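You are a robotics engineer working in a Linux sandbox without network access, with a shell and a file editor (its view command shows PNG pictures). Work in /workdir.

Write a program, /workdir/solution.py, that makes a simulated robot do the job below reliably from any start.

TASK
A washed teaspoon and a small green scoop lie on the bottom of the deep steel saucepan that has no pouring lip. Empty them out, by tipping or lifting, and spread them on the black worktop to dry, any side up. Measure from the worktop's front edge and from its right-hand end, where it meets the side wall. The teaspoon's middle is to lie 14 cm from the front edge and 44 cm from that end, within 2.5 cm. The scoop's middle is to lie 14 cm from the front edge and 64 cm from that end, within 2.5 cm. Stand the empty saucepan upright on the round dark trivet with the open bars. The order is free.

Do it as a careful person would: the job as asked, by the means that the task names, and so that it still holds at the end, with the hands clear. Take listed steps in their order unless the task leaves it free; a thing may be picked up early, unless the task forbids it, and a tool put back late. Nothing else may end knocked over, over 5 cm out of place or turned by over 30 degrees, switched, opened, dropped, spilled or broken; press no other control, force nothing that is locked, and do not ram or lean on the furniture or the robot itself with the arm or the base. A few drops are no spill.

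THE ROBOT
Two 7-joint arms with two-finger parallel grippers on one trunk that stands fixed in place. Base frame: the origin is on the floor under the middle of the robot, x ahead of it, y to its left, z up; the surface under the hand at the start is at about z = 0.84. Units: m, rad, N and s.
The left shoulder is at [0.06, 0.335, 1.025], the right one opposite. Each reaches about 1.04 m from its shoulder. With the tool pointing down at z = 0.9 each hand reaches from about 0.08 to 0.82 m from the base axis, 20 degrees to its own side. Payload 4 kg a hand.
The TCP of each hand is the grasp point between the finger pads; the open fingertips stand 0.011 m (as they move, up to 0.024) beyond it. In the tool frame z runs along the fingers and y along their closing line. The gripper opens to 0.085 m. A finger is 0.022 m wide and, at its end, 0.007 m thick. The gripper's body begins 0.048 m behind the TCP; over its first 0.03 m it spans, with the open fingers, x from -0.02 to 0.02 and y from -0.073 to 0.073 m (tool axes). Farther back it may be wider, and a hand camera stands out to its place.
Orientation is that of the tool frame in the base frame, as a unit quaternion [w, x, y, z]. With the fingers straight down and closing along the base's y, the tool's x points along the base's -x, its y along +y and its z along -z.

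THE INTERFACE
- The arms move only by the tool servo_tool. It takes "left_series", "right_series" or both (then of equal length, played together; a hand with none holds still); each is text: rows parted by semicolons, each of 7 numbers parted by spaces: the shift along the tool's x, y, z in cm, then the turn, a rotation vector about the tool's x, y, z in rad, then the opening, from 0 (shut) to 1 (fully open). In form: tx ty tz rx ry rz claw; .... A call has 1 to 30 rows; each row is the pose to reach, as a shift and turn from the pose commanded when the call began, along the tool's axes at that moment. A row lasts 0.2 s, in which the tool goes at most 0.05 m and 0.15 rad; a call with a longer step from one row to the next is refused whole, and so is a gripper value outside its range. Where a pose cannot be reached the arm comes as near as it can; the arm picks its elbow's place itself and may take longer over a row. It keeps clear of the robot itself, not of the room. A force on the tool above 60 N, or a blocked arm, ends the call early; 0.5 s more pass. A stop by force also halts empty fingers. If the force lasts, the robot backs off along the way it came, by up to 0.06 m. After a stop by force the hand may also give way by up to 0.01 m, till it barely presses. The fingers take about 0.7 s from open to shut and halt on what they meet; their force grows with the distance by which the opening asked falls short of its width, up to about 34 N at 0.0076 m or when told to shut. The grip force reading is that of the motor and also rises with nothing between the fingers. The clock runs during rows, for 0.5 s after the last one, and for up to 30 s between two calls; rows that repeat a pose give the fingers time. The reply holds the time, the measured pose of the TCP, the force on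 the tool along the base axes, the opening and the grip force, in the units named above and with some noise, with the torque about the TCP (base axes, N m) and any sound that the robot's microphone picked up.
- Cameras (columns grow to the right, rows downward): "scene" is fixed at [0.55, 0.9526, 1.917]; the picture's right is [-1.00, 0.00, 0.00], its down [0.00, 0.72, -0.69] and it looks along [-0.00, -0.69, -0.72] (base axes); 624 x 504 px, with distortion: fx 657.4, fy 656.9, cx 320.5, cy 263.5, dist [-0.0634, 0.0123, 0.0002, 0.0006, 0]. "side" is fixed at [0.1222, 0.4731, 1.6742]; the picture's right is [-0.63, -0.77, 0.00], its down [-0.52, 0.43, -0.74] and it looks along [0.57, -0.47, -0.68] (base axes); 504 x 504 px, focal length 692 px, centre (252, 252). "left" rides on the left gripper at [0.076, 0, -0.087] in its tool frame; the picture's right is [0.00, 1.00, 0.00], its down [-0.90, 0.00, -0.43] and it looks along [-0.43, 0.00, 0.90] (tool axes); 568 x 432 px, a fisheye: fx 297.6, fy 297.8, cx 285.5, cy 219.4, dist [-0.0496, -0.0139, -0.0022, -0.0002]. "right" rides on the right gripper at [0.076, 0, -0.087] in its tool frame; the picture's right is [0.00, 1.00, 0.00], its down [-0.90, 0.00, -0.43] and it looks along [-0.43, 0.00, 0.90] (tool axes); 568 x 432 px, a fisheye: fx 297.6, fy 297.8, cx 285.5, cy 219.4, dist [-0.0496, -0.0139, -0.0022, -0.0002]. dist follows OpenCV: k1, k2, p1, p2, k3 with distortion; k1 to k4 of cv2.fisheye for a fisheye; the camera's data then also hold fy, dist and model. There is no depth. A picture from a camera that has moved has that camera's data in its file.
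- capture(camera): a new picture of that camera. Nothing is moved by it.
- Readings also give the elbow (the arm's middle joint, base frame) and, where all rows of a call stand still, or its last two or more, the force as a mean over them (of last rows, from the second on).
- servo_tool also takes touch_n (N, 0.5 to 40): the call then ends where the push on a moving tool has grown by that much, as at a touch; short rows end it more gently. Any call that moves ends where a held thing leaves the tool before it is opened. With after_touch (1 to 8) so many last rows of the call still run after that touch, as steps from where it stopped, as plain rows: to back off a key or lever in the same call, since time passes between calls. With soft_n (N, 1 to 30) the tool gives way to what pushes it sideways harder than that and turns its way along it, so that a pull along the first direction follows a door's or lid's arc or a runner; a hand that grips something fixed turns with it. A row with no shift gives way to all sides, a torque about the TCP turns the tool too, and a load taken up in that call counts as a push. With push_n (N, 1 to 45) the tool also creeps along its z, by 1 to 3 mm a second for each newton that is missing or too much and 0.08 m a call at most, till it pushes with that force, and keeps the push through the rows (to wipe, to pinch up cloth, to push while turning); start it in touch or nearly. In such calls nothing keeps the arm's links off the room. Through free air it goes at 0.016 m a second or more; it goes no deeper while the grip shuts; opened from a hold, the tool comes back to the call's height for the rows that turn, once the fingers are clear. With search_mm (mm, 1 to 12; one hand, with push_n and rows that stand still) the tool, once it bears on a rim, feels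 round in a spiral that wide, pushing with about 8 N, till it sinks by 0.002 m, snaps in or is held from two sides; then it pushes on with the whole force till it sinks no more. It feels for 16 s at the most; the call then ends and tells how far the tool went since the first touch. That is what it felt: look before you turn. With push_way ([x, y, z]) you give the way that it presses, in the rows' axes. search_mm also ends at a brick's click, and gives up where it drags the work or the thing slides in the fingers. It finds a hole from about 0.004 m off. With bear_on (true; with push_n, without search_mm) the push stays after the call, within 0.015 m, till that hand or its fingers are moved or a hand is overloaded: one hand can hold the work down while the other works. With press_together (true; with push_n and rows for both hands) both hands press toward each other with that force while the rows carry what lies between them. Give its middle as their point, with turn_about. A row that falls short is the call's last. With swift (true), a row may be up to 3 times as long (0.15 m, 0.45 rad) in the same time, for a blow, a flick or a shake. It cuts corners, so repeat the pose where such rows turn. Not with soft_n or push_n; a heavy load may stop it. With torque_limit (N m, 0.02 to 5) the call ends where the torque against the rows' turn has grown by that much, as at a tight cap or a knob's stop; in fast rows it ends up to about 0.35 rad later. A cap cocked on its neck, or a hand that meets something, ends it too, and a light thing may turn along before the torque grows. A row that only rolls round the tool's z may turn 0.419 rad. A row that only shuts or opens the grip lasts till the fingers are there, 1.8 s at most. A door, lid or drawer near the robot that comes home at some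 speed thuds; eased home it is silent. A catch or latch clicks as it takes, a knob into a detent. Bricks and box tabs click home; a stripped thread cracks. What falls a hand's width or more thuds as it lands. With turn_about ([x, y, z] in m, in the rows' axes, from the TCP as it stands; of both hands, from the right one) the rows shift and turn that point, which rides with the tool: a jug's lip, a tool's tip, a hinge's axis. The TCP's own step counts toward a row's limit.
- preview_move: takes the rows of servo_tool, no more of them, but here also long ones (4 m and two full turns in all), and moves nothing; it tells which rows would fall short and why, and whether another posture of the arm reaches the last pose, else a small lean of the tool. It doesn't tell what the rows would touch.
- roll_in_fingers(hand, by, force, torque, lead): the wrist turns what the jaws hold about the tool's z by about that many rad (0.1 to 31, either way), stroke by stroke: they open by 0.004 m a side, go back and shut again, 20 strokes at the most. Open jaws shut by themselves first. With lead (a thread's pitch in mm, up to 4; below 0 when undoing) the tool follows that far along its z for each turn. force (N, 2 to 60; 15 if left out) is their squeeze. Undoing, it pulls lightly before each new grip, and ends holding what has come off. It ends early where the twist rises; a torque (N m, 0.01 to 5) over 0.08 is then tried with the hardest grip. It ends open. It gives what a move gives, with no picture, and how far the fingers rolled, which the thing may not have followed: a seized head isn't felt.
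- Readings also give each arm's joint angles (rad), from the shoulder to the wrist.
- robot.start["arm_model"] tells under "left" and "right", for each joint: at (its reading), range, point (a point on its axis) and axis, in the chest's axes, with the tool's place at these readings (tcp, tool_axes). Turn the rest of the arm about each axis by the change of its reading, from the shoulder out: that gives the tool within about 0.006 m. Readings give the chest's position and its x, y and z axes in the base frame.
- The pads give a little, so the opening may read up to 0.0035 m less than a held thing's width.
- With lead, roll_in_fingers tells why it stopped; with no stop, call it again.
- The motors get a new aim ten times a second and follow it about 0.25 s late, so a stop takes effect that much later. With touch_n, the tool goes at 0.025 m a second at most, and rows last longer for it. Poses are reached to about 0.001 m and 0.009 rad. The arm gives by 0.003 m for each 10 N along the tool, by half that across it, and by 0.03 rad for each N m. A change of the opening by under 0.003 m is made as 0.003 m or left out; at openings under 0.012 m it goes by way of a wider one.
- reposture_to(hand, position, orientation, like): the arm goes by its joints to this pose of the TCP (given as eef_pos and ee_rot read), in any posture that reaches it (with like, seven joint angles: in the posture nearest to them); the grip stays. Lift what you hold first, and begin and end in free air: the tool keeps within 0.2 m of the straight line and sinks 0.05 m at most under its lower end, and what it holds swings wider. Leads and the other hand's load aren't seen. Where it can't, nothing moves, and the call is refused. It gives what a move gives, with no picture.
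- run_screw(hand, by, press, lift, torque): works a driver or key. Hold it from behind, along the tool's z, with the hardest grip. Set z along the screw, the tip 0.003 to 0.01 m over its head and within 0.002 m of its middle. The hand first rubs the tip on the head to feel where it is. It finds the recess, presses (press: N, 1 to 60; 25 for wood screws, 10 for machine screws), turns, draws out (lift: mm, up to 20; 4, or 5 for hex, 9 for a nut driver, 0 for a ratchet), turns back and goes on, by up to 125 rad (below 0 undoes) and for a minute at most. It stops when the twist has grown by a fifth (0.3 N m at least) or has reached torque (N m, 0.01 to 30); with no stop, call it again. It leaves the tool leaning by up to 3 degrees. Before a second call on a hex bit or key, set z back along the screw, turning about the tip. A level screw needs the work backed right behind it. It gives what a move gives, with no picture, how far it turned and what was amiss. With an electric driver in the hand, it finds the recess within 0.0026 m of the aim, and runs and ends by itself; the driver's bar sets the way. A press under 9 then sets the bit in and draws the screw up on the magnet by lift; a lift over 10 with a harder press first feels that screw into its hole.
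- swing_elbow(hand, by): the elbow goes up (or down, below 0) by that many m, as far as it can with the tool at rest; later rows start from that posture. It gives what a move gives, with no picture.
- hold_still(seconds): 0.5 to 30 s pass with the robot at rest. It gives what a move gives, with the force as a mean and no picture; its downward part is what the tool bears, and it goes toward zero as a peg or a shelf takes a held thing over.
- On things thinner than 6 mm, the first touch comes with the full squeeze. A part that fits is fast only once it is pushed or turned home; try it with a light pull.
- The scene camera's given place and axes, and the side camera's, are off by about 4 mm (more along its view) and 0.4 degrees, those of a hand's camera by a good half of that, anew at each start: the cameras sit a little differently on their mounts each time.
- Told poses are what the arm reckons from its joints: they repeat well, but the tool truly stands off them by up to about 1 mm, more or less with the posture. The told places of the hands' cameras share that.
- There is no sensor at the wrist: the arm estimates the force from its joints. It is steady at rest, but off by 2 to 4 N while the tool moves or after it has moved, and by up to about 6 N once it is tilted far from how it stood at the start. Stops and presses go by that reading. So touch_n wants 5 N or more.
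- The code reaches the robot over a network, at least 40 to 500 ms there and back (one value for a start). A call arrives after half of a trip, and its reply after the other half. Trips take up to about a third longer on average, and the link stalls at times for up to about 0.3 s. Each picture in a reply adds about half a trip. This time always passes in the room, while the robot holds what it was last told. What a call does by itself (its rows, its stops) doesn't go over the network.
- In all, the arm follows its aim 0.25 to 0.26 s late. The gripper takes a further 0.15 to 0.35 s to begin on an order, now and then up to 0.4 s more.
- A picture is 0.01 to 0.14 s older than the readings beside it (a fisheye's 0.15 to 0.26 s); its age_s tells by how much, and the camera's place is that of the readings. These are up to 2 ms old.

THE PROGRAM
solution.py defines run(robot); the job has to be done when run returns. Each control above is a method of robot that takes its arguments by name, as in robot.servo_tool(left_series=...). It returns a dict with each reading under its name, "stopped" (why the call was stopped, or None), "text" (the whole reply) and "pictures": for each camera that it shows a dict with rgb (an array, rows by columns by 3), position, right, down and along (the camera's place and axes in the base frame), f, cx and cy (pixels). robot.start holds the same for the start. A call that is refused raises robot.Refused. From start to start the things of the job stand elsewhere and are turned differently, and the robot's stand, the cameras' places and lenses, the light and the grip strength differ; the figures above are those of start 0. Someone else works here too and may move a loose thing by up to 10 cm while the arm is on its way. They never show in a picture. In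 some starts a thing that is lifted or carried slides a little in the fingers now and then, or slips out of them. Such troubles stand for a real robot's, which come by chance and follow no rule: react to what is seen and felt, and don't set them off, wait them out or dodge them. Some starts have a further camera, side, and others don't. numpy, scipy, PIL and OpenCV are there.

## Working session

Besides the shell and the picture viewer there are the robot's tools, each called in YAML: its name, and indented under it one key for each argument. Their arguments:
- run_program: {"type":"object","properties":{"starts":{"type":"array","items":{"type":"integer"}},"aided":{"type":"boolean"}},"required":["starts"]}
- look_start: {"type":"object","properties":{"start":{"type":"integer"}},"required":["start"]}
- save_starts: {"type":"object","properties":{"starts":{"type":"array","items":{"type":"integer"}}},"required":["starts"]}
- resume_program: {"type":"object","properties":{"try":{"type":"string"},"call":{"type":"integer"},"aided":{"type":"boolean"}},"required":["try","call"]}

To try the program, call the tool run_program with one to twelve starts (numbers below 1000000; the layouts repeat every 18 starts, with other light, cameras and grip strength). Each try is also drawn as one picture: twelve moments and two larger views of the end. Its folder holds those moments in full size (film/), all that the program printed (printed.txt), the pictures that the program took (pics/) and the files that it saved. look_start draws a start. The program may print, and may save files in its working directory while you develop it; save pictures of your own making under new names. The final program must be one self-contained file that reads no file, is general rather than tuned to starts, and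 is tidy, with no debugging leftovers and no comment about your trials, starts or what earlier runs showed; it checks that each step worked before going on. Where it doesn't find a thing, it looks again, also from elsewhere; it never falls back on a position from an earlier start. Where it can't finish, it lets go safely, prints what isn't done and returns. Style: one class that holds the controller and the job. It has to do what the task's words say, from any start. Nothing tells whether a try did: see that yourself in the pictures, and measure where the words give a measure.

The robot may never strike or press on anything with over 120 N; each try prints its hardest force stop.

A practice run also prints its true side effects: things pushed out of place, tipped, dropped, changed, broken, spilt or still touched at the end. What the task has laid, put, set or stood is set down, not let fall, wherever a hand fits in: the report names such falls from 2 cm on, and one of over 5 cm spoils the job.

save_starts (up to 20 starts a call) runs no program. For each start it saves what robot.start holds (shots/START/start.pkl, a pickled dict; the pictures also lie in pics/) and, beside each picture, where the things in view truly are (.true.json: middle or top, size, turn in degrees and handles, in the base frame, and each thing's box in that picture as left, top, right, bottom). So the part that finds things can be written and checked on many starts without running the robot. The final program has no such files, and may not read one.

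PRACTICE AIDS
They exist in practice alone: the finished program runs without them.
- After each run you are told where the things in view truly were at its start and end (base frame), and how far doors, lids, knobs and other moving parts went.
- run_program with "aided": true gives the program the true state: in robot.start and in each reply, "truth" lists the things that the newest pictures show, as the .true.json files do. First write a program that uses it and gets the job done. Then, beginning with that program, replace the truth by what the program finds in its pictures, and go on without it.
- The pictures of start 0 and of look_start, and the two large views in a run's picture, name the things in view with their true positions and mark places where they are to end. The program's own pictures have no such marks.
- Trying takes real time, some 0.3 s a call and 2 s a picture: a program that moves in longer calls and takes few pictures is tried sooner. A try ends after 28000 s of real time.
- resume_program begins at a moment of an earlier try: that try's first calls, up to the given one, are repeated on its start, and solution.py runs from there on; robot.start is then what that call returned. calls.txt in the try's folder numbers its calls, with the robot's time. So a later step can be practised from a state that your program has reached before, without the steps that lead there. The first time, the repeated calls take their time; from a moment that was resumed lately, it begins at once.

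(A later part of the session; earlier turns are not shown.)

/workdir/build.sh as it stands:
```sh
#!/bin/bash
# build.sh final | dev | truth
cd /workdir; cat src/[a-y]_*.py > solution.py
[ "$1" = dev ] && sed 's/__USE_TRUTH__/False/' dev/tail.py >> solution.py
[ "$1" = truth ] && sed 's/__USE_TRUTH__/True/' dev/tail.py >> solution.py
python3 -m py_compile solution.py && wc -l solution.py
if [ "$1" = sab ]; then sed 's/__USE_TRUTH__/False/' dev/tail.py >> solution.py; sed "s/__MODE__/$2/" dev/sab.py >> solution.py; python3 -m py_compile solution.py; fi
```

```bash
cd /workdir && sed -n 1,400p src/c_job.py
```

```text
class SaucepanJob:
    """Finds the things, plans the arms' moves, and does the job one checked step at a time."""

    def __init__(self, robot):
        self.robot = robot
        self.state = robot.start
        self.arms = {hand: self.read_arm(hand) for hand in HANDS}
        self.openings = {hand: min(self.width(hand), FULL_OPENING) for hand in HANDS}
        self.rests = {hand: self.joints(hand) for hand in HANDS}
        self.first_tools = {hand: self.tool(hand) for hand in HANDS}
        self.first_views = {name: self.view_of(name, robot.start)
                            for name in robot.start["pictures"]}
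        self.random = np.random.default_rng(0)
        self.worktop = self.clutter = None
        self.surveyed = False
        self.places = {}
        self.done = set()
        self.missed = {name: [] for name in GOALS}
        self.mishaps = 0

    # Readings and the arms' geometry

    def tool(self, hand):
        w, x, y, z = self.state[hand + "_ee_rot"]
        return pose(self.state[hand + "_eef_pos"], Rotation.from_quat([x, y, z, w]).as_rotvec())

    def joints(self, hand):
        return np.array(self.state[hand + "_joint angles"], float)

    def width(self, hand):
        return float(self.state[hand + "_width"])

    def upward_force(self, hand):
        return float(self.state[hand + "_wrist_force"][2])

    def read_arm(self, hand):
        model = self.state["arm_model"][hand]
        axes = np.array(self.state["chest axes"])
        chest = pose(self.state["chest position"], Rotation.from_matrix(axes.T).as_rotvec())
        tool_turn = Rotation.from_matrix(np.transpose(model["tool_axes"])).as_rotvec()
        return {
            "at": np.array(model["at"]),
            "range": np.array(model["range"]),
            "tool": chest @ pose(model["tcp"], tool_turn),
            "points": carry(chest, np.array(model["point"])),
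            "axes": np.array(model["axis"]) @ axes,
        }

    def shoulder(self, hand):
        return self.arms[hand]["points"][1]

    def chain(self, hand, joints):
        """The tool's pose and the joints' points and axes at given joint angles."""
        arm = self.arms[hand]
        angles = (joints - arm["at"])[..., None]
        turns = pose(arm["points"], arm["axes"] * angles) @ pose(-arm["points"])
        total, points, axes = np.eye(4), [], []
        for index in range(7):
            total = total @ turns[..., index, :, :]
            points.append(total[..., :3, :3] @ arm["points"][index] + total[..., :3, 3])
            axes.append(total[..., :3, :3] @ arm["axes"][index])
        return total @ arm["tool"], np.stack(points, -2), np.stack(axes, -2)

    def solve(self, hand, joints, targets, rounds, freedom=1.0):
        """The joint angles that reach poses by the least motion, and by how much they miss."""
        for _ in range(rounds + 1):
            reached = joints
            tool, points, axes = self.chain(hand, joints)
            error = np.concatenate([targets[..., :3, 3] - tool[..., :3, 3],
                                    turn_of(targets @ np.linalg.inv(tool))], -1)
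            columns = np.concatenate([np.cross(axes, tool[..., None, :3, 3] - points), axes], -1)
            weighted = columns * np.reshape(freedom, (-1, 1))
            normal = np.swapaxes(columns, -1, -2) @ weighted + 1e-4 * np.eye(6)
            step = (weighted @ np.linalg.solve(normal, error[..., None]))[..., 0]
            joints = joints + step / np.maximum(np.abs(step).max(-1, keepdims=True) / 0.4, 1)
            joints[..., 3] = joints[..., 3].clip(0.05)
        return reached, np.abs(error).max(-1)

    def posture(self, hand, targets, elbow):
        """Elbow-up joint angles for poses, with the upper arm rolled by a given angle."""
        wrists = wrist_of(targets) - self.shoulder(hand)
        upward = np.sign(self.arms[hand]["axes"][0][2])
        joints = np.tile([0.0, 0.6, elbow, 1.2, 0.0, 1.0, 0.0], (len(targets), 1))
        joints[:, 0] = upward * np.arctan2(wrists[:, 1], wrists[:, 0])
        joints[:, 6] = heading_of(np.linalg.inv(self.chain(hand, joints)[0]) @ targets)
        return wrap(self.solve(hand, joints, targets, 12, (1, 1, 0, 1, 1, 1, 1))[0])

    def limbs(self, hand, joints):
        """The tool's pose, and points along the arm from the shoulder to the TCP."""
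        tool, points, _ = self.chain(hand, joints)
        knots = np.concatenate([points[..., 1::2, :], tool[..., None, :3, 3]], -2)
        shares = np.linspace(0, 1, 6)[1:, None]
        line = knots[..., :-1, None, :] * (1 - shares) + knots[..., 1:, None, :] * shares
        return tool, line.reshape(*line.shape[:-3], -1, 3)

    def load_cost(self, hand, track, pans):
        """A cost for the load on the shoulder of an arm that bears the pan along a track."""
        tool, points, _ = self.chain(hand, track)
        places = np.stack([points[..., 3, :], points[..., 5, :], tool[..., :3, 3],
                           pans[..., :3, 3]], -2)
        levers = np.linalg.norm((places - points[..., 1:2, :])[..., :2], axis=-1)
        reserve = SHOULDER_LIMIT - (levers @ MASSES).max(1)
        return np.where(reserve > 0, 3 * (0.2 - reserve).clip(0), np.inf)

    # Free room

    def room_gap(self, points):
        """How far points are from the walls, the wall cupboards and other things on the worktop."""
        x, y, z = np.moveaxis(inside(self.worktop, points), -1, 0)
        rows = np.round((x + OVERREACH) / CELL).astype(int).clip(0, self.clutter.shape[0] - 1)
        columns = np.round(y / CELL).astype(int).clip(0, self.clutter.shape[1] - 1)
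        return np.minimum.reduce([y - WALL_FITTINGS, DEPTH - x,
                                  block_gap(CUPBOARD_FRONT - x, CUPBOARD_BOTTOM - z),
                                  block_gap(self.clutter[rows, columns], z - CLUTTER_HEIGHT)])

    def arm_gap(self, hand, joints, other_joints):
        """How far an arm is from the room, from what may stand under it and from the other arm."""
        tool, line = self.limbs(hand, joints)
        other = self.limbs(OTHER[hand], other_joints)[1]
        links = line[..., :-2, :]
        return np.minimum.reduce([
            self.room_gap(links).min(-1) - LINK_RADIUS,
            links[..., 2].min(-1) - TOP - PAN_HEIGHT - LINK_RADIUS + 0.03,
            self.room_gap(carry(tool, hand_points(0.06)[::3])).min(-1),
            np.linalg.norm(line[..., None, :] - other, axis=-1).min((-1, -2)) - ARMS_APART,
        ])

    def follow(self, hand, paths, elbow):
        """The joint angles along tool paths, and a cost for nearing limits: infinite past one."""
        joints, track, worst = self.posture(hand, paths[:, 0], elbow), [], 0
        for index in range(paths.shape[1]):
            joints, error = self.solve(hand, joints, paths[:, index], 4)
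            track.append(joints)
            worst = np.maximum(worst, error)
        track = np.stack(track, 1)
        low, high = self.arms[hand]["range"].T
        slack = np.minimum(track - low, high - track).min((1, 2))
        gap = self.arm_gap(hand, track, self.rests[OTHER[hand]]).min(1)
        swing = np.abs(np.diff(track, axis=1, prepend=track[:, :1])).max((1, 2))
        strain = 2 * (0.5 - slack).clip(0) + 15 * (0.05 - gap).clip(0) + 2 * (swing - 0.4).clip(0)
        possible = (worst < 0.002) & (slack > 0.15) & (gap > 0.015) & (swing < 0.8)
        return track, np.where(possible, strain, np.inf)

    def choose(self, paths, costs, allowed=None, pans=None, batches=6):
        """The best of some tool paths that an arm can follow: its hand, index and first posture."""
        # After mishaps some chance is mixed in, so that a way that fails isn't tried for ever.
        costs = costs + self.random.random(len(costs)) * min(0.3 * self.mishaps, 1.0)
        queues = {}
        for hand in HANDS:
            spans = np.linalg.norm(wrist_of(paths) - self.shoulder(hand), axis=-1)
            near = np.flatnonzero((spans.min(1) > WRIST_REACH[0]) & (spans.max(1) < WRIST_REACH[1]))
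            queues[hand] = near[np.argsort(costs[near] + 5 * (spans[near].max(1) - 0.68).clip(0))]
        for elbow, batch in product((0.0, 0.6, -0.6), range(batches)):
            options = []
            for hand, queue in queues.items():
                picks = queue[batch * 150:][:150]
                if len(picks) and allowed:
                    picks = picks[allowed(picks)]
                if len(picks):
                    track, total = self.follow(hand, paths[picks], elbow)
                    if pans is not None:
                        total += self.load_cost(hand, track, pans[picks])
                    way = np.abs(track[:, 0] - self.joints(hand)).max(1)
                    total += costs[picks] + 0.15 * way + 0.3 * self.is_out(OTHER[hand])
                    best = total.argmin()
                    options.append((total[best], hand, picks[best], track[best, 0]))
            if options and min(options)[0] < np.inf:
                return min(options)[1:]
        return None

    # Moves

    def is_out(self, hand):
        return np.abs(self.tool(hand) - self.chain(hand, self.rests[hand])[0]).max() > 0.03

    def holds(self, hand):
        return self.openings[hand] == 0 and self.width(hand) > 0.001

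    def servo(self, hand, targets, **options):
        steps = np.linalg.inv(self.tool(hand)) @ targets
        claw = np.full((len(steps), 1), min(self.openings[hand] / FULL_OPENING, 1.0))
        rows = np.hstack([100 * steps[:, :3, 3], turn_of(steps), claw])
        series = "; ".join(" ".join(f"{number:.4f}" for number in row) for row in rows)
        self.state = self.robot.servo_tool(**{hand + "_series": series}, **options)

    def move(self, hand, targets, step=0.03, **options):
        """Takes the tool through poses till something stops it; tells whether it got to the end."""
        rows = [self.tool(hand)]
        for target in np.reshape(targets, (-1, 4, 4)):
            change = np.linalg.inv(rows[-1]) @ target
            size = max(np.linalg.norm(change[:3, 3]), np.linalg.norm(turn_of(change)) / 4)
            rows += list(between(rows[-1], target, np.linspace(0, 1, int(size / step) + 2)[1:]))
        for first in range(1, len(rows), 30):
            part = np.array(rows[first:first + 30])
            self.servo(hand, part, **options)
            if self.state["stopped"] or np.linalg.norm((self.tool(hand) - part[-1])[:3, 3]) > 0.012:
                return False
        return True

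    def go(self, hand, targets, step=0.03, **options):
        """A move that has to reach its end."""
        if not self.move(hand, targets, step, **options):
            reason = self.state["stopped"] or "out of reach"
            raise RuntimeError(f"the {hand} hand fell short ({reason})")

    def grip(self, hand, opening):
        if abs(opening - self.openings[hand]) > 0.001:
            self.openings[hand] = opening
            self.servo(hand, self.tool(hand)[None])

    def take(self, hand, name, narrowest, widest):
        """Shuts the fingers on a thing; opens them again if what they hold isn't of its width."""
        opening = self.openings[hand]
        self.grip(hand, 0.0)
        if not (self.holds(hand) and narrowest < self.width(hand) < widest):
            self.grip(hand, opening)
            raise RuntimeError(f"the fingers missed the {name}")

    def reposture(self, hand, joints, splits=2):
        target = self.chain(hand, joints)[0]
        x, y, z, w = Rotation.from_matrix(target[:3, :3]).as_quat().tolist()
        try:
            self.state = self.robot.reposture_to(hand=hand, position=target[:3, 3].tolist(),
                                                 orientation=[w, x, y, z], like=joints.tolist())
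        except self.robot.Refused:
            if not splits:
                raise
            self.reposture(hand, (self.joints(hand) + joints) / 2, splits - 1)
            self.reposture(hand, joints, splits - 1)
        if self.state["stopped"]:
            raise RuntimeError(f"the {hand} arm was stopped on its way ({self.state['stopped']})")

    def travel(self, hand, goal):
        """Takes an empty hand to a posture by the joints, over two others where it has to."""
        direct = np.linspace(self.joints(hand), goal, 4)
        low, high = self.arms[hand]["range"].T
        spread = np.outer((0, 1, 1, 0), (0.5, 1, 0.3, 1, 0.3, 1, 0))
        for count, scale in ((1, 0.0), (150, 0.15), (150, 0.3), (300, 0.5)):
            detours = scale * spread * self.random.standard_normal((count, 4, 7))
            routes = (direct + detours).clip(low, high)
            tracks = np.linspace(routes[:, :-1], routes[:, 1:], 14, axis=2).reshape(count, -1, 7)
            points = carry(self.chain(hand, tracks)[0], hand_points(self.openings[hand])[::2])
            gaps = [self.arm_gap(hand, tracks, self.joints(OTHER[hand])),
                    points[..., 2].min(-1) - TOP - 0.03]
            if "pan" in self.places:
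                gaps.append(pan_gap(self.places["pan"], points).min(-1))
            free = np.all([gap.min(1) > min(0.025, *gap[0, [0, -1]]) - 0.003 for gap in gaps], 0)
            if free.any():
                lengths = np.linalg.norm(np.diff(routes[free], axis=1), axis=-1).sum(1)
                for joints in routes[free][lengths.argmin(), 1:] if scale else [goal]:
                    self.reposture(hand, joints)
                return
        raise RuntimeError(f"there is no free way for the {hand} arm")

    def park(self, hand):
        if self.is_out(hand):
            self.travel(hand, self.rests[hand])

    def bring(self, hand, joints, opening):
        """Gets the other arm out of the way and this one to a posture."""
        self.park(OTHER[hand])
        self.travel(hand, joints)
        self.grip(hand, opening)

    def choose_rests(self):
        """Picks for each arm a folded posture, as far out to its own side as the room allows."""
        for hand, side in zip(HANDS, (1, -1)):
            over_shoulder = flat(*self.shoulder(hand)[:2], TOP + 0.31, -side * degrees(-30, 30, 5))
            joints = self.posture(hand, over_shoulder @ shift(0.31) @ aim(0), 0.0)
            gaps = self.arm_gap(hand, joints, self.rests[OTHER[hand]])
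            self.rests[hand] = joints[np.minimum(gaps, 0.03).argmax()]

    def let_go(self):
        """Sets down whatever a hand holds, and lifts the hands clear."""
        self.state = self.robot.hold_still(seconds=0.5)
        for hand in HANDS:
            if self.holds(hand):
                drop = shift(z=TOP - self.tool(hand)[2, 3])
                self.move(hand, drop @ self.tool(hand), 0.003, touch_n=7)
                self.grip(hand, self.width(hand) + 0.02)
            height = self.tool(hand)[2, 3] - TOP
            if height < 0.14:
                self.move(hand, shift(z=0.15 - height) @ self.tool(hand), 0.005, touch_n=20)

    # Looking

    def view_of(self, camera, reply):
        view = make_view(reply["pictures"][camera])
        if camera in HANDS:
            fingers_and_body = hand_blocks(np.clip(self.width(camera), 0, FULL_OPENING))[:13]
            view = without(view, self.tool(camera), fingers_and_body, 4)
        return view

    def snap(self, camera):
        return self.view_of(camera, self.robot.capture(camera=camera))

    def look(self, spot, points, distance, tried=(), slant=0.0):
        """A hand's view of points about a spot, near a given slant, from a place not yet tried."""
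        headings, slants = combinations(degrees(0, 345, 15), degrees(-10, 50, 10))
        tools = aim(headings, slants + CAMERA_PITCH - 0.17)
        eyes = spot[:3, 3] - distance * aim(headings, slants)[:, :3, 2]
        tools[:, :3, 3] = eyes - tools[:, :3, :3] @ CAMERA_PLACE
        as_at_first = carry(self.first_tools["left"] @ np.linalg.inv(tools), points)
        shown = sample(self.first_views["left"], "grey", as_at_first)[1].mean(1)
        costs = 2 * np.abs(slants - slant) + 4 * (1 - shown)
        for view in tried:
            costs += 3 * (np.linalg.norm(eyes - view["place"], axis=1) < 0.09)
        plan = self.choose(tools[:, None], costs)
        if plan is None:
            raise RuntimeError("no hand can get a view of the place")
        hand, _, joints = plan
        self.bring(hand, joints, FULL_OPENING)
        return self.snap(hand)

    def detect(self, name, view, near=None, reach=0.09):
        """The pose of a thing in a view, or None, and whether the view leaves no doubt about it."""
        if name == "pan":
            found, rim, handle = detect_pan(view, self.worktop)
            return (found if rim > 0.65 else None), rim > 0.8 and handle > 0.6
        pan = self.places.get("pan")
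        if name == "trivet":
            view = view if pan is None else floor_and_worktop(view, pan)
            found, score = detect_trivet(view, self.worktop)
            return (found if score > 0.35 else None), score > 0.55
        near = flat(*near[:2, 3], self.floor_under(near))
        if name == "scoop":
            sightings = [rated(detect_scoop(floor_and_worktop(view, pan), near, reach), 0.35, 0.45)]
        else:
            sightings = [rated(teaspoon_in_pan(view, pan), 0.35, 0.45),
                         rated(teaspoon_outside(view, self.worktop, pan, near, reach), 0.33, 0.52)]
        found, rating = max(sightings, key=lambda sighting: sighting[1])
        found[2, 3] = self.floor_under(found)
        return (found if rating > 0 else None), rating > 1

    def in_pan(self, place):
        return apart(place, self.places["pan"]) < PAN_INSIDE

    def floor_under(self, place):
        if self.in_pan(place):
            return self.places["pan"][2, 3] + PAN_FLOOR
        return TOP + TRIVET_HEIGHT * (apart(place, self.places["trivet"]) < TRIVET_RADIUS)

    def find(self, name, hints=()):
        """Finds a thing from close above: where it was, at hinted places, then all over."""
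        known = [self.places[name]] if name in self.places else []
        queue = [*known, *hints, *known, *(self.worktop @ shift(x, y) for x, y in SEARCH_SPOTS)]
        points, distance = circle(TRIVET_RADIUS if name == "trivet" else 0.07, 0.0, 12), 0.26
        if name == "pan":
            points = np.vstack([circle(PAN_RADIUS, PAN_HEIGHT, 12), handle_edge(1)[:8]])
            distance = 0.30
        tried, sightings = [], []
        while queue and len(tried) < 22:
            spot = queue.pop(0)
            try:
                view = self.look(spot, carry(spot, points), distance, tried)
            except RuntimeError:
                self.let_go()
                continue
            tried.append(view)
            found, sure = self.detect(name, view, spot, 0.16)
            if found is None:
                continue
            offsets = np.array([apart(found, earlier) for earlier in sightings])
            if sure and (apart(found, spot) < 0.06 or (offsets < 0.012).any()):
                self.places[name] = found
                return view
            if (offsets < 0.12).sum() < 2:
                queue.insert(0, found)
            sightings.append(found)
        raise RuntimeError(f"the {name} was not found")

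    def find_worktop(self):
        """Finds the worktop roughly, with the hands turned if need be; gives the views it took."""
        views = dict(self.first_views)
        for _ in range(3):
            worktop = search_worktop(views.values())
            if worktop is not None:
                self.worktop, self.clutter = worktop, clutter_gaps([], worktop, None)
                return views
            for hand in HANDS:
                roll = -np.sign(self.joints(hand)[6]) * 1.2
                self.go(hand, self.tool(hand) @ flat(0, 0, 0, roll))
            views = {camera: self.snap(camera) for camera in views}
        raise RuntimeError("the worktop's edges were not found")

    def survey(self):
        """Measures the worktop, finds the trivet and the pan, and maps what else stands about."""
        views = self.find_worktop()
        close = [views.pop(hand) for hand in HANDS]
        for name in ("pan", "trivet"):
            sightings = [self.detect(name, view) for view in [*views.values(), *close]]
            for found, _ in sorted(sightings, key=lambda sighting: not sighting[1]):
                if found is not None:
                    self.places.setdefault(name, found)
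        self.choose_rests()
        along = np.arange(0.05, 0.75, 0.03)
        border = carry(self.worktop, np.vstack([vec(0, along, 0), vec(0.6 * along, 0, 0)]))
        for x, y in MEASURING_SPOTS:
```

```bash
cd /workdir && sed -n 400,780p src/c_job.py
```

```text
        for x, y in MEASURING_SPOTS:
            close.append(self.look(self.worktop @ shift(x, y), border, 0.4, close[2:]))
            refined = refine_worktop(close, self.worktop)
            if refined is not None:
                self.worktop = refined
                break
        close += [self.find("trivet"), self.find_pan()]
        self.clutter = clutter_gaps(close, self.worktop, self.places["pan"])
        self.surveyed = True
        return close[-1]

    def find_pan(self):
        """Finds the pan, and how it rests on the worktop or the trivet; gives a view from above."""
        views = [self.find("pan")]
        pan = self.places["pan"]
        raised = pan[2, 3] > TOP + TRIVET_HEIGHT / 2
        if raised or apart(pan, self.places["trivet"]) < SIDE_BY_SIDE:
            if not self.look_under(pan, views) and not raised:
                self.find("trivet")

        def fit(stance):
            return sum(sum(fit_pan(view, self.worktop, stance, UPRIGHT)[1:]) for view in views)

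        self.places["pan"] = max(stances(pan, self.places["trivet"]), key=fit)
        return views[0]

    def look_under(self, pan, views):
        """Adds slanting views of the pan till the trivet is seen under it; tells whether it is."""
        rings = [detect_ring(views[0], self.worktop, pan)]
        for _ in range(3):
            views.append(self.look(pan, carry(pan, np.vstack(pan_blocks())[::4]), 0.33, views, 0.7))
            rings.append(detect_ring(views[-1], self.worktop, pan))
            ring, score = max(rings, key=lambda sighting: sighting[1])
            if score > 0.55:
                self.places["trivet"] = ring
                return True
        return False

    def spot_trivet(self, view):
        """Follows the trivet if a view shows it moved; tells whether the view shows it at all."""
        found, sure = self.detect("trivet", view)
        if sure and apart(found, self.places["trivet"]) > 0.015:
            self.places["trivet"] = found
        return sure

    def check_pan(self, view):
        """Makes sure that the pan has not been moved; gives its pose as a view shows it."""
        found = fit_pan(view, self.worktop, self.places["pan"], AT_REST)[0]
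        view = without_walls(view, self.worktop)
        rim = outline_fit(view, rim_outline(), found[None], 0.002, least=0.15)[0]
        if rim < 0.4 or apart(found, self.places["pan"]) > 0.012:
            raise RuntimeError("the pan is no longer where it was")
        return found

    # The utensils

    def goal(self, name):
        return self.worktop @ shift(*GOALS[name])

    def find_utensil(self, name):
        """Finds a utensil, looking first in the pan, at the goal and round the pan's foot."""
        pan, goal = self.places["pan"], self.goal(name)
        toward_goal = np.arctan2(*(goal - pan)[1::-1, 3])
        beside = flat(*pan[:2, 3], TOP, toward_goal + np.radians((0, 65, -65))) @ shift(0.17)
        self.find(name, [pan, goal, *beside])

    def check_laid(self, name):
        """Looks whether a utensil that was laid down lies at its goal."""
        self.done.discard(name)
        self.find_utensil(name)
        place = self.places[name]
        if apart(place, self.goal(name)) < LAID_WITHIN and not self.in_pan(place):
            self.done.add(name)

    def grasps(self, name):
        """The best ways to take a utensil where it lies: holds, openings, grips and costs."""
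        place, pan, missed = self.places[name], self.places["pan"], self.missed[name]
        others = [carry(self.places[other], utensil_points(other)) for other in GOALS
                  if other != name and other in self.places]
        found = []
        for grip, (offset, slack, price) in product(GRIPS[name], JAW_SETTINGS):
            along, width, highest, skew, grip_price = grip
            opening = width + 2 * slack
            twists = np.linspace(-skew, skew, 5 if skew > 0.3 else 3)
            flip, twist, tilt, lean = combinations((0, np.pi), twists, *[degrees(-36, 36, 6)] * 2)
            holds = flat(along, 0, 0.008, flip + twist) @ shift(y=offset) @ aim(0, tilt, lean)
            points, shut = hand_points(opening), hand_points(width)
            lowest = carry(holds, np.vstack([points, shut]))[..., 2].min(1)
            holds = holds @ shift(z=(lowest - 0.001) / -holds[:, 2, 2])
            tips = (holds @ shift(z=shut[:, 2].max()))[:, 2, 3]
            placed = carry(place @ holds, points)
            gaps = pan_gap(pan, placed, self.in_pan(place)).min(1)
            costs = (price + grip_price + 0.6 * np.abs(tilt) + 1.5 * np.abs(lean)
                     + 0.6 * np.abs(twist) + 150 * (0.011 - gaps).clip(0))
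            # After a miss another grip is preferred, and fingertips that reach lower.
            costs += missed.count(grip) + 100 * tips * len(missed)
            for other in others:
                fingertips = placed[:, points[:, 2] > 0.015, None]
                nearest = np.linalg.norm(fingertips - other, axis=-1).min((1, 2))
                costs += 150 * (0.012 - nearest).clip(0)
            keep = (gaps > 0.002) & (tips < highest)
            found += [(hold, opening, grip, cost) for hold, cost in zip(holds[keep], costs[keep])]
        found.sort(key=lambda grasp: grasp[-1])
        return [grasp for grasp in found if grasp[-1] < found[0][-1] + 1.3 + 0.2 * self.mishaps]

    def plan_fetch(self, name, grasps, pan, batches=6):
        """A plan to lay a utensil at its goal with the pan standing at a given pose, or None."""
        place, low_lifts = self.places[name], [0.03]
        if self.in_pan(place):
            place, low_lifts = pan @ np.linalg.inv(self.places["pan"]) @ place, []
        over_rim = pan[2, 3] + PAN_HEIGHT + 0.02 - place[2, 3]
        high = shift(z=over_rim)
        turns, lifts = combinations(degrees(-90, 90, 30), [over_rim, *low_lifts])
        goals = flat(*self.goal(name)[:3, 3], heading_of(place) + turns)
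        across = between(shift(z=lifts) @ place, shift(z=lifts + place[2, 3] - TOP) @ goals,
                         np.linspace(0, 1, 8))
        starts = np.broadcast_to([high @ place, place], (len(goals), 2, 4, 4))
        ways = np.concatenate([starts, across, goals[:, None], (high @ goals)[:, None]], axis=1)
        gaps = pan_gap(pan, carry(ways[:, 2:], utensil_points(name))).min(2)
        free = np.flatnonzero(gaps.min(1) > np.minimum(0.008, gaps[:, 0] - 0.001))
        if not grasps or not len(free):
            return None
        grasp, way = combinations(np.arange(len(grasps)), free)
        holds, openings, grips, costs = zip(*grasps)
        paths = ways[way] @ np.array(holds)[grasp, None]

        def clears_pan(picks):
            return pan_gap(pan, carry(paths[picks, 3:], hand_points(0.05))).min((1, 2)) > 0.008

        costs = np.array(costs)[grasp] + 0.3 * np.abs(turns[way]) + 4 * lifts[way]
        plan = self.choose(paths, costs, clears_pan, batches=batches)
        if plan is None:
            return None
        hand, index, joints = plan
        return hand, joints, paths[index], openings[grasp[index]], grips[grasp[index]]

    def check_in_pan(self, name, view):
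        """Makes sure that neither the pan nor a utensil in it has been moved."""
        self.check_pan(view)
        place = self.places[name]
        shown = sample(view, "grey", carry(place[None], utensil_points(name)))[1].all()
        found, sure = self.detect(name, view, self.places["pan"])
        if shown and sure and apart(found, place) > 0.02:
            raise RuntimeError(f"the {name} is no longer where it was")

    def fetch(self, name, hand, joints, path, opening, grip):
        """Picks a utensil up, lays it at its goal and looks where it lies."""
        above, grasp, *across, goal, away = path
        width = grip[1]
        self.bring(hand, joints, opening)
        if self.in_pan(self.places[name]):
            self.check_in_pan(name, self.snap(hand))
        self.go(hand, [above, shift(z=0.006) @ grasp], 0.005, touch_n=8)
        self.move(hand, shift(z=-0.005) @ grasp, 0.0015, touch_n=6)
        # The fingertips are to end on the floor when shut, though they swing and may stand aslant.
        lowest = [carry(grasp, hand_points(span))[:, 2].min() for span in (opening, width)]
        height = self.tool(hand)[2, 3] + max(lowest[0] - lowest[1] + 0.0005, -0.0015)
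        self.go(hand, shift(z=0.005) @ self.tool(hand))
        self.go(hand, shift(z=height - grasp[2, 3]) @ grasp)
        self.missed[name].append(grip)
        self.take(hand, name, width / 2 - 0.005, width + 0.008)
        self.missed[name].clear()
        self.go(hand, across[0], 0.015)
        self.go(hand, [*across[1:], shift(z=0.015) @ goal], 0.025)
        if not self.holds(hand):
            raise RuntimeError(f"the {name} slipped out")
        self.move(hand, shift(z=-0.005) @ goal, 0.002, touch_n=6)
        self.grip(hand, opening)
        self.places[name] = self.goal(name)
        self.move(hand, [shift(z=0.02) @ goal, away], 0.02)
        self.check_laid(name)

    # The pan

    def stand(self):
        """Where the pan is to stand: on the trivet's middle, but clear of the back wall."""
        x, y, z = inside(self.worktop, self.places["trivet"][:3, 3])
        return self.worktop @ shift(min(x, DEPTH - PAN_RADIUS - 0.009), y, z)

    def pan_ways(self, pan, ends, lift):
        """The poses for which a hand takes the pan to each of some ends; which ways are free."""
        sag = PAN_INSIDE * tilt_of(pan)
        start = shift(z=max(TOP + lift + sag - pan[2, 3], 0.012)) @ pan
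        across = between(start, shift(z=TOP + lift - ends[:, 2, 3]) @ ends, np.linspace(0, 1, 10))
        high = shift(z=0.07)
        starts = np.broadcast_to([high @ pan, pan], (len(ends), 2, 4, 4))
        ways = np.concatenate([starts, across, ends[:, None], (high @ ends)[:, None]], axis=1)
        gaps = self.room_gap(carry(ways[:, 1:-1], np.vstack(pan_blocks()))).min(2)
        return ways, gaps.min(1) > np.minimum(0.004, gaps[:, 0] - 0.002)

    def plan_carry(self, pan, batches=6):
        """A plan to take the pan by its handle from a given pose to the trivet, or None."""
        turns = degrees(-120, 120, 8)
        ends = flat(*self.stand()[:3, 3], heading_of(pan) + turns)
        ways, free = self.pan_ways(pan, ends, TRIVET_HEIGHT + 0.026)
        goals = np.array([self.goal(name)[:3, 3] for name in GOALS])
        overhang = np.array([(0.07 - pan_gap(end, goals).min()).clip(0) for end in ends])
        ways, costs = ways[free], (0.3 * np.abs(turns) + 10 * overhang)[free]
        plan = self.choose(ways @ HANDLE_HOLD, costs, pans=ways, batches=batches)
        if plan is None:
            return None
        hand, index, joints = plan
        return hand, joints, ways[index]

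    def set_pan_down(self, hand, end, opening):
        """Lowers the pan till it touches and on till the hand no longer bears it, and leaves it."""
        if not self.holds(hand):
            raise RuntimeError("the pan slipped out")
        hanging = self.upward_force(hand)
        self.move(hand, shift(z=-0.003) @ end, 0.002, touch_n=7)
        for _ in range(6):
            if self.upward_force(hand) < hanging + PAN_WEIGHT:
                self.go(hand, shift(z=-0.003) @ self.tool(hand))
        self.grip(hand, opening)
        self.move(hand, shift(z=0.07) @ self.tool(hand), 0.015)

    def carry_pan(self, hand, joints, way):
        """Carries the pan by its handle toward the trivet, watching both, and sets it down."""
        above, start, lifted, *_, over, _, _ = way
        self.bring(hand, joints, HANDLE_OPENING)
        self.check_pan(self.snap(hand))
        self.go(hand, [above, start] @ HANDLE_HOLD, 0.005, touch_n=8)
        seen = np.linalg.inv(self.tool(hand)) @ self.check_pan(self.snap(hand))
        self.take(hand, "pan's handle", 0.014, 0.03)
        pan = lifted
        self.go(hand, pan @ HANDLE_HOLD, 0.006)
        for _ in range(20):
            view = self.snap(hand)
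            sag = measure_sag(view, self.worktop, self.tool(hand) @ seen)
            hold = sagging(-sag) @ HANDLE_HOLD
            self.places["pan"] = self.tool(hand) @ np.linalg.inv(hold)
            self.spot_trivet(view)
            stop = flat(*self.stand()[:2, 3], over[2, 3], heading_of(over))
            if np.abs(self.tool(hand) - pan @ hold).max() > 0.02:
                self.go(hand, pan @ hold, 0.006)
            # A pan that has slid far is set down and taken anew while there is room for that.
            if np.allclose(pan, stop) or (sag > 0.1 and apart(pan, stop) > SIDE_BY_SIDE + 0.01):
                break
            turn = np.linalg.norm(turn_of(np.linalg.inv(pan) @ stop))
            legs = np.ceil(max(apart(pan, stop) / 0.06, turn / 0.35, 1))
            pan = between(pan, stop, [1 / legs])[0]
            self.go(hand, pan @ hold, 0.012)
        height = TOP + TRIVET_HEIGHT * np.allclose(pan, stop)
        self.places["pan"] = flat(*pan[:2, 3], height, heading_of(pan))
        self.set_pan_down(hand, self.places["pan"] @ hold, HANDLE_OPENING)

    def turning_ways(self):
        """The free ways to set the pan down turned, by its place, the most promising first."""
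        pan, trivet = self.places["pan"], self.places["trivet"]
        x, y, turns = combinations((-0.04, 0, 0.05), (-0.06, 0, 0.06), degrees(-175, 175, 14))
        spots = carry(self.worktop, inside(self.worktop, pan[:3, 3]) + vec(x, y, 0))
        ends = flat(spots[:, 0], spots[:, 1], TOP, heading_of(pan) + turns)
        lift = 0.022 + TRIVET_HEIGHT * (apart(pan, trivet) < SIDE_BY_SIDE)
        ways, free = self.pan_ways(pan, ends, lift)
        free &= apart(ends, trivet) > SIDE_BY_SIDE + 0.01
        free &= inside(self.worktop, spots)[:, 0] > 0.13
        for name, length in LENGTHS.items():
            free &= apart(ends, self.goal(name)) > PAN_RADIUS + length / 2 + 0.02
            if name not in self.places:
                # One that wasn't found may lie on any side, so the pan stays on its spot.
                free &= np.hypot(x, y) == 0
            elif not self.in_pan(self.places[name]):
                points = pose(carry(self.places[name], utensil_points(name)))
                free &= apart(ends[:, None], points).min(1) > PAN_RADIUS + 0.005
        # The handle is to point at the shoulder of the arm that will carry the pan to the trivet.
        shoulder = min(map(self.shoulder, HANDS), key=lambda point: apart(pose(point), trivet))
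        askew = wrap(heading_of(ends) - np.arctan2(*(shoulder - spots).T[1::-1]))
        costs = np.abs(askew) + 6 * np.hypot(x, y) + 0.1 * np.abs(turns)
        return ways[free][np.argsort(costs[free])]

    def plan_turn(self, serves):
        """A plan to move the pan by its rim, if possible to a pose that serves the next step."""
        angle, side, tilt = combinations(degrees(50, 310, 20), (-1, 1), degrees(-12, 12, 12))
        holds = flat(0, 0, 0, angle) @ shift(*RIM_HOLD) @ aim(side * np.pi / 2, tilt)
        costs = np.abs(np.sin(angle)) + 2 * np.abs(tilt)
        plans = []
        for way in self.turning_ways():
            paths = way @ holds[:, None]
            plan = self.choose(paths, costs, pans=np.broadcast_to(way, paths.shape))
            if plan:
                hand, index, joints = plan
                plans.append((hand, joints, paths[index], way[-2]))
                if serves(way[-2]):
                    return plans[-1]
        if not plans:
            raise RuntimeError("no hand can take the pan by its rim")
        self.mishaps += 1
        return plans[self.random.integers(len(plans))]

    def turn_pan(self, hand, joints, path, pan):
        """Lifts the pan a little by its rim and sets it down at another pose."""
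        above, grasp, *across, end, _ = path
        self.bring(hand, joints, RIM_OPENING)
        self.check_pan(self.snap(hand))
        self.go(hand, [above, grasp], 0.005, touch_n=8)
        self.check_pan(self.snap(hand))
        self.take(hand, "pan's rim", 0.0, 0.011)
        self.go(hand, across[0], 0.006)
        self.go(hand, across[1:], 0.015)
        self.places["pan"] = pan
        self.set_pan_down(hand, end, RIM_OPENING)

    # The job

    def note(self, trouble):
        print(f"Trouble: {trouble}.")
        self.mishaps += 1

    def take_stock(self):
        """Looks where the pan and the utensils still to be laid are; gives the view of the pan."""
        self.done.discard("pan")
        view = self.find_pan() if self.surveyed else self.survey()
        pan = self.places["pan"]
        if apart(pan, self.stand()) < STOOD_WITHIN:
            self.done.add("pan")
        for name in GOALS:
            if name not in self.done:
                found, sure = self.detect(name, view, pan, 0.05)
                if sure and self.in_pan(found):
                    self.places[name] = found
                    continue
                try:
                    self.find_utensil(name)
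                except RuntimeError as trouble:
                    # It may lean on the pan or be hidden by it, so the rest of the job goes on.
                    self.note(trouble)
                    self.places.pop(name, None)
        return view

    def step(self):
        """Does the next thing that is needed; tells whether all was seen to be in place."""
        view = self.take_stock()
        pan = self.places["pan"]
        left = [name for name in GOALS if name not in self.done]
        grasps = {name: self.grasps(name) for name in left if name in self.places}
        for name in grasps:
            plan = self.plan_fetch(name, grasps[name], pan)
            if plan:
                self.fetch(name, *plan)
                return False
        stuck = [name for name in grasps if self.in_pan(self.places[name])]
        if stuck:
            self.turn_pan(*self.plan_turn(
                lambda end: any(self.plan_fetch(name, grasps[name], end, 1) for name in stuck)))
        elif "pan" not in self.done:
            if apart(pan, self.places["trivet"]) > SIDE_BY_SIDE and not self.spot_trivet(view):
                self.find("trivet")
            plan = self.plan_carry(pan)
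            if plan:
                self.carry_pan(*plan)
            else:
                self.turn_pan(*self.plan_turn(lambda end: self.plan_carry(end, 1)))
        elif left:
            raise RuntimeError(f"the {' and the '.join(left)} can't be fetched")
        else:
            for name in GOALS:
                self.check_laid(name)
        return self.done == {*GOALS, "pan"}

    def work(self):
        """Repeats steps till all is in place or too much has gone wrong, then clears the hands."""
        troubles = (RuntimeError, ValueError, self.robot.Refused)
        for _ in range(MOST_STEPS):
            try:
                if self.mishaps > MOST_MISHAPS or self.step():
                    break
            except troubles as trouble:
                self.note(trouble)
                self.let_go()
        if self.worktop is not None:
            for hand in HANDS:
                try:
                    self.park(hand)
                except troubles as trouble:
                    print(f"The {hand} arm stays where it is: {trouble}.")
        left = [name for name in (*GOALS, "pan") if name not in self.done]
        print(f"Not in place: the {', the '.join(left)}." if left else "All is in place.")


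def run(robot):
    SaucepanJob(robot).work()
```

```bash
cd /workdir && cat dev/ev.sh; ls runs | tail -20; dev/ev.sh 041_start14 041_start0
```

```text
#!/bin/bash
for r in "$@"; do echo "== $r $(tail -1 runs/$r/printed.txt)"; grep -E "^>|^LET" runs/$r/log.txt | sed -E 's/ +/ /g' | cut -c1-90 | sed -E 's/LET GO //; s/the fingers missed the/miss/; s/sabotage drop//; s/teaspoon/sp/g; s/was not found/NF/; s/^> //; s/ mis[0-9]*$//; s/fetch //; s/ tilt[0-9]+ ln[-0-9]+ o[0-9]+//; s/ to\[.*//; s/z\[[^ ]* +/z/; s/z\[ [^ ]* +/z/' | grep -v '^$' | uniq | head -40 | tr '\n' ';' | cut -c1-1100; echo; for n in teaspoon scoop; do grep -oE "$n\[[^]]*\]y[-0-9.]+t[0-9]+" runs/$r/log.txt | tail -1; done | tr '\n' ' '; echo; done
028_start2012
029_start2012
030_start2012
031_start2012
032_start2012
033_start4
034_start6
035_start14
035_start15
036_start14
037_start15
038_start15
039_start15
040_start14
040_start3
040_start9
041_start0
041_start14
041_start7
041_start9
== 041_start14 All is in place.
#8 sp/l w7 gap13;DROP sp r0.059 -> r0.024 z0.042] tilt11;#25 turn/l at-170 tilt12 by-147;#42 sp/l w7 gap13;miss sp;#56 sp/l w8 gap10;DROP sp r0.056 -> r0.026 z0.023] tilt13;#73 sp/l w7 gap11;#81 STOP stopped in row 1 (left hand): the held thing left the tool; the commanded pose ;miss sp;#87 scoop/l w12 gap10;DROP scoop r0.090 -> r0.198 z0.03] tilt84;#108 sp/l w5 gap2;#130 sp/l w7 gap38;#149 scoop/l w28 gap31;DROP scoop r0.067 -> r0.065 z0.035] tilt84;#165 turn/l at-50 tilt0 by63;#180 scoop/l w12 gap2;#201 carry/r by-88;

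teaspoon[ 0.534 -0.098  0.847]y106.0t13 scoop[0.542 0.09  0.85 ]y169.0t84 
== 041_start0 All is in place.
#8 sp/l w7 gap11;DROP sp r0.101 -> r0.097 z0.019] tilt18;#39 scoop/l w28 gap8;miss scoop;#55 scoop/l w12 gap11;DROP scoop r0.125 -> r0.186 z0.018] tilt0;#78 scoop/l w28 gap29;DROP scoop r0.102 -> r0.133 z0.018] tilt0;#104 scoop/l w28 gap18;#123 turn/l at-110 tilt0 by-147;#141 sp/l w7 gap13;DROP sp r0.052 -> r0.024 z0.023] tilt13;#157 sp/l w5 gap7;#177 sp/l w7 gap15;#196 carry/l by-48;

teaspoon[ 0.48  -0.061  0.847]y-102.0t18 scoop[0.487 0.145 0.849]y-87.0t0 
```

```bash
cd /workdir && ./build.sh final && cp solution.py dev/final_v2.py && tail -5 solution.py && grep -n -i -E "truth|trial|debug|start [0-9]|TODO|open\(" solution.py | head
```

```text
1443 solution.py
        print(f"Not in place: the {', the '.join(left)}." if left else "All is in place.")


def run(robot):
    SaucepanJob(robot).work()
```

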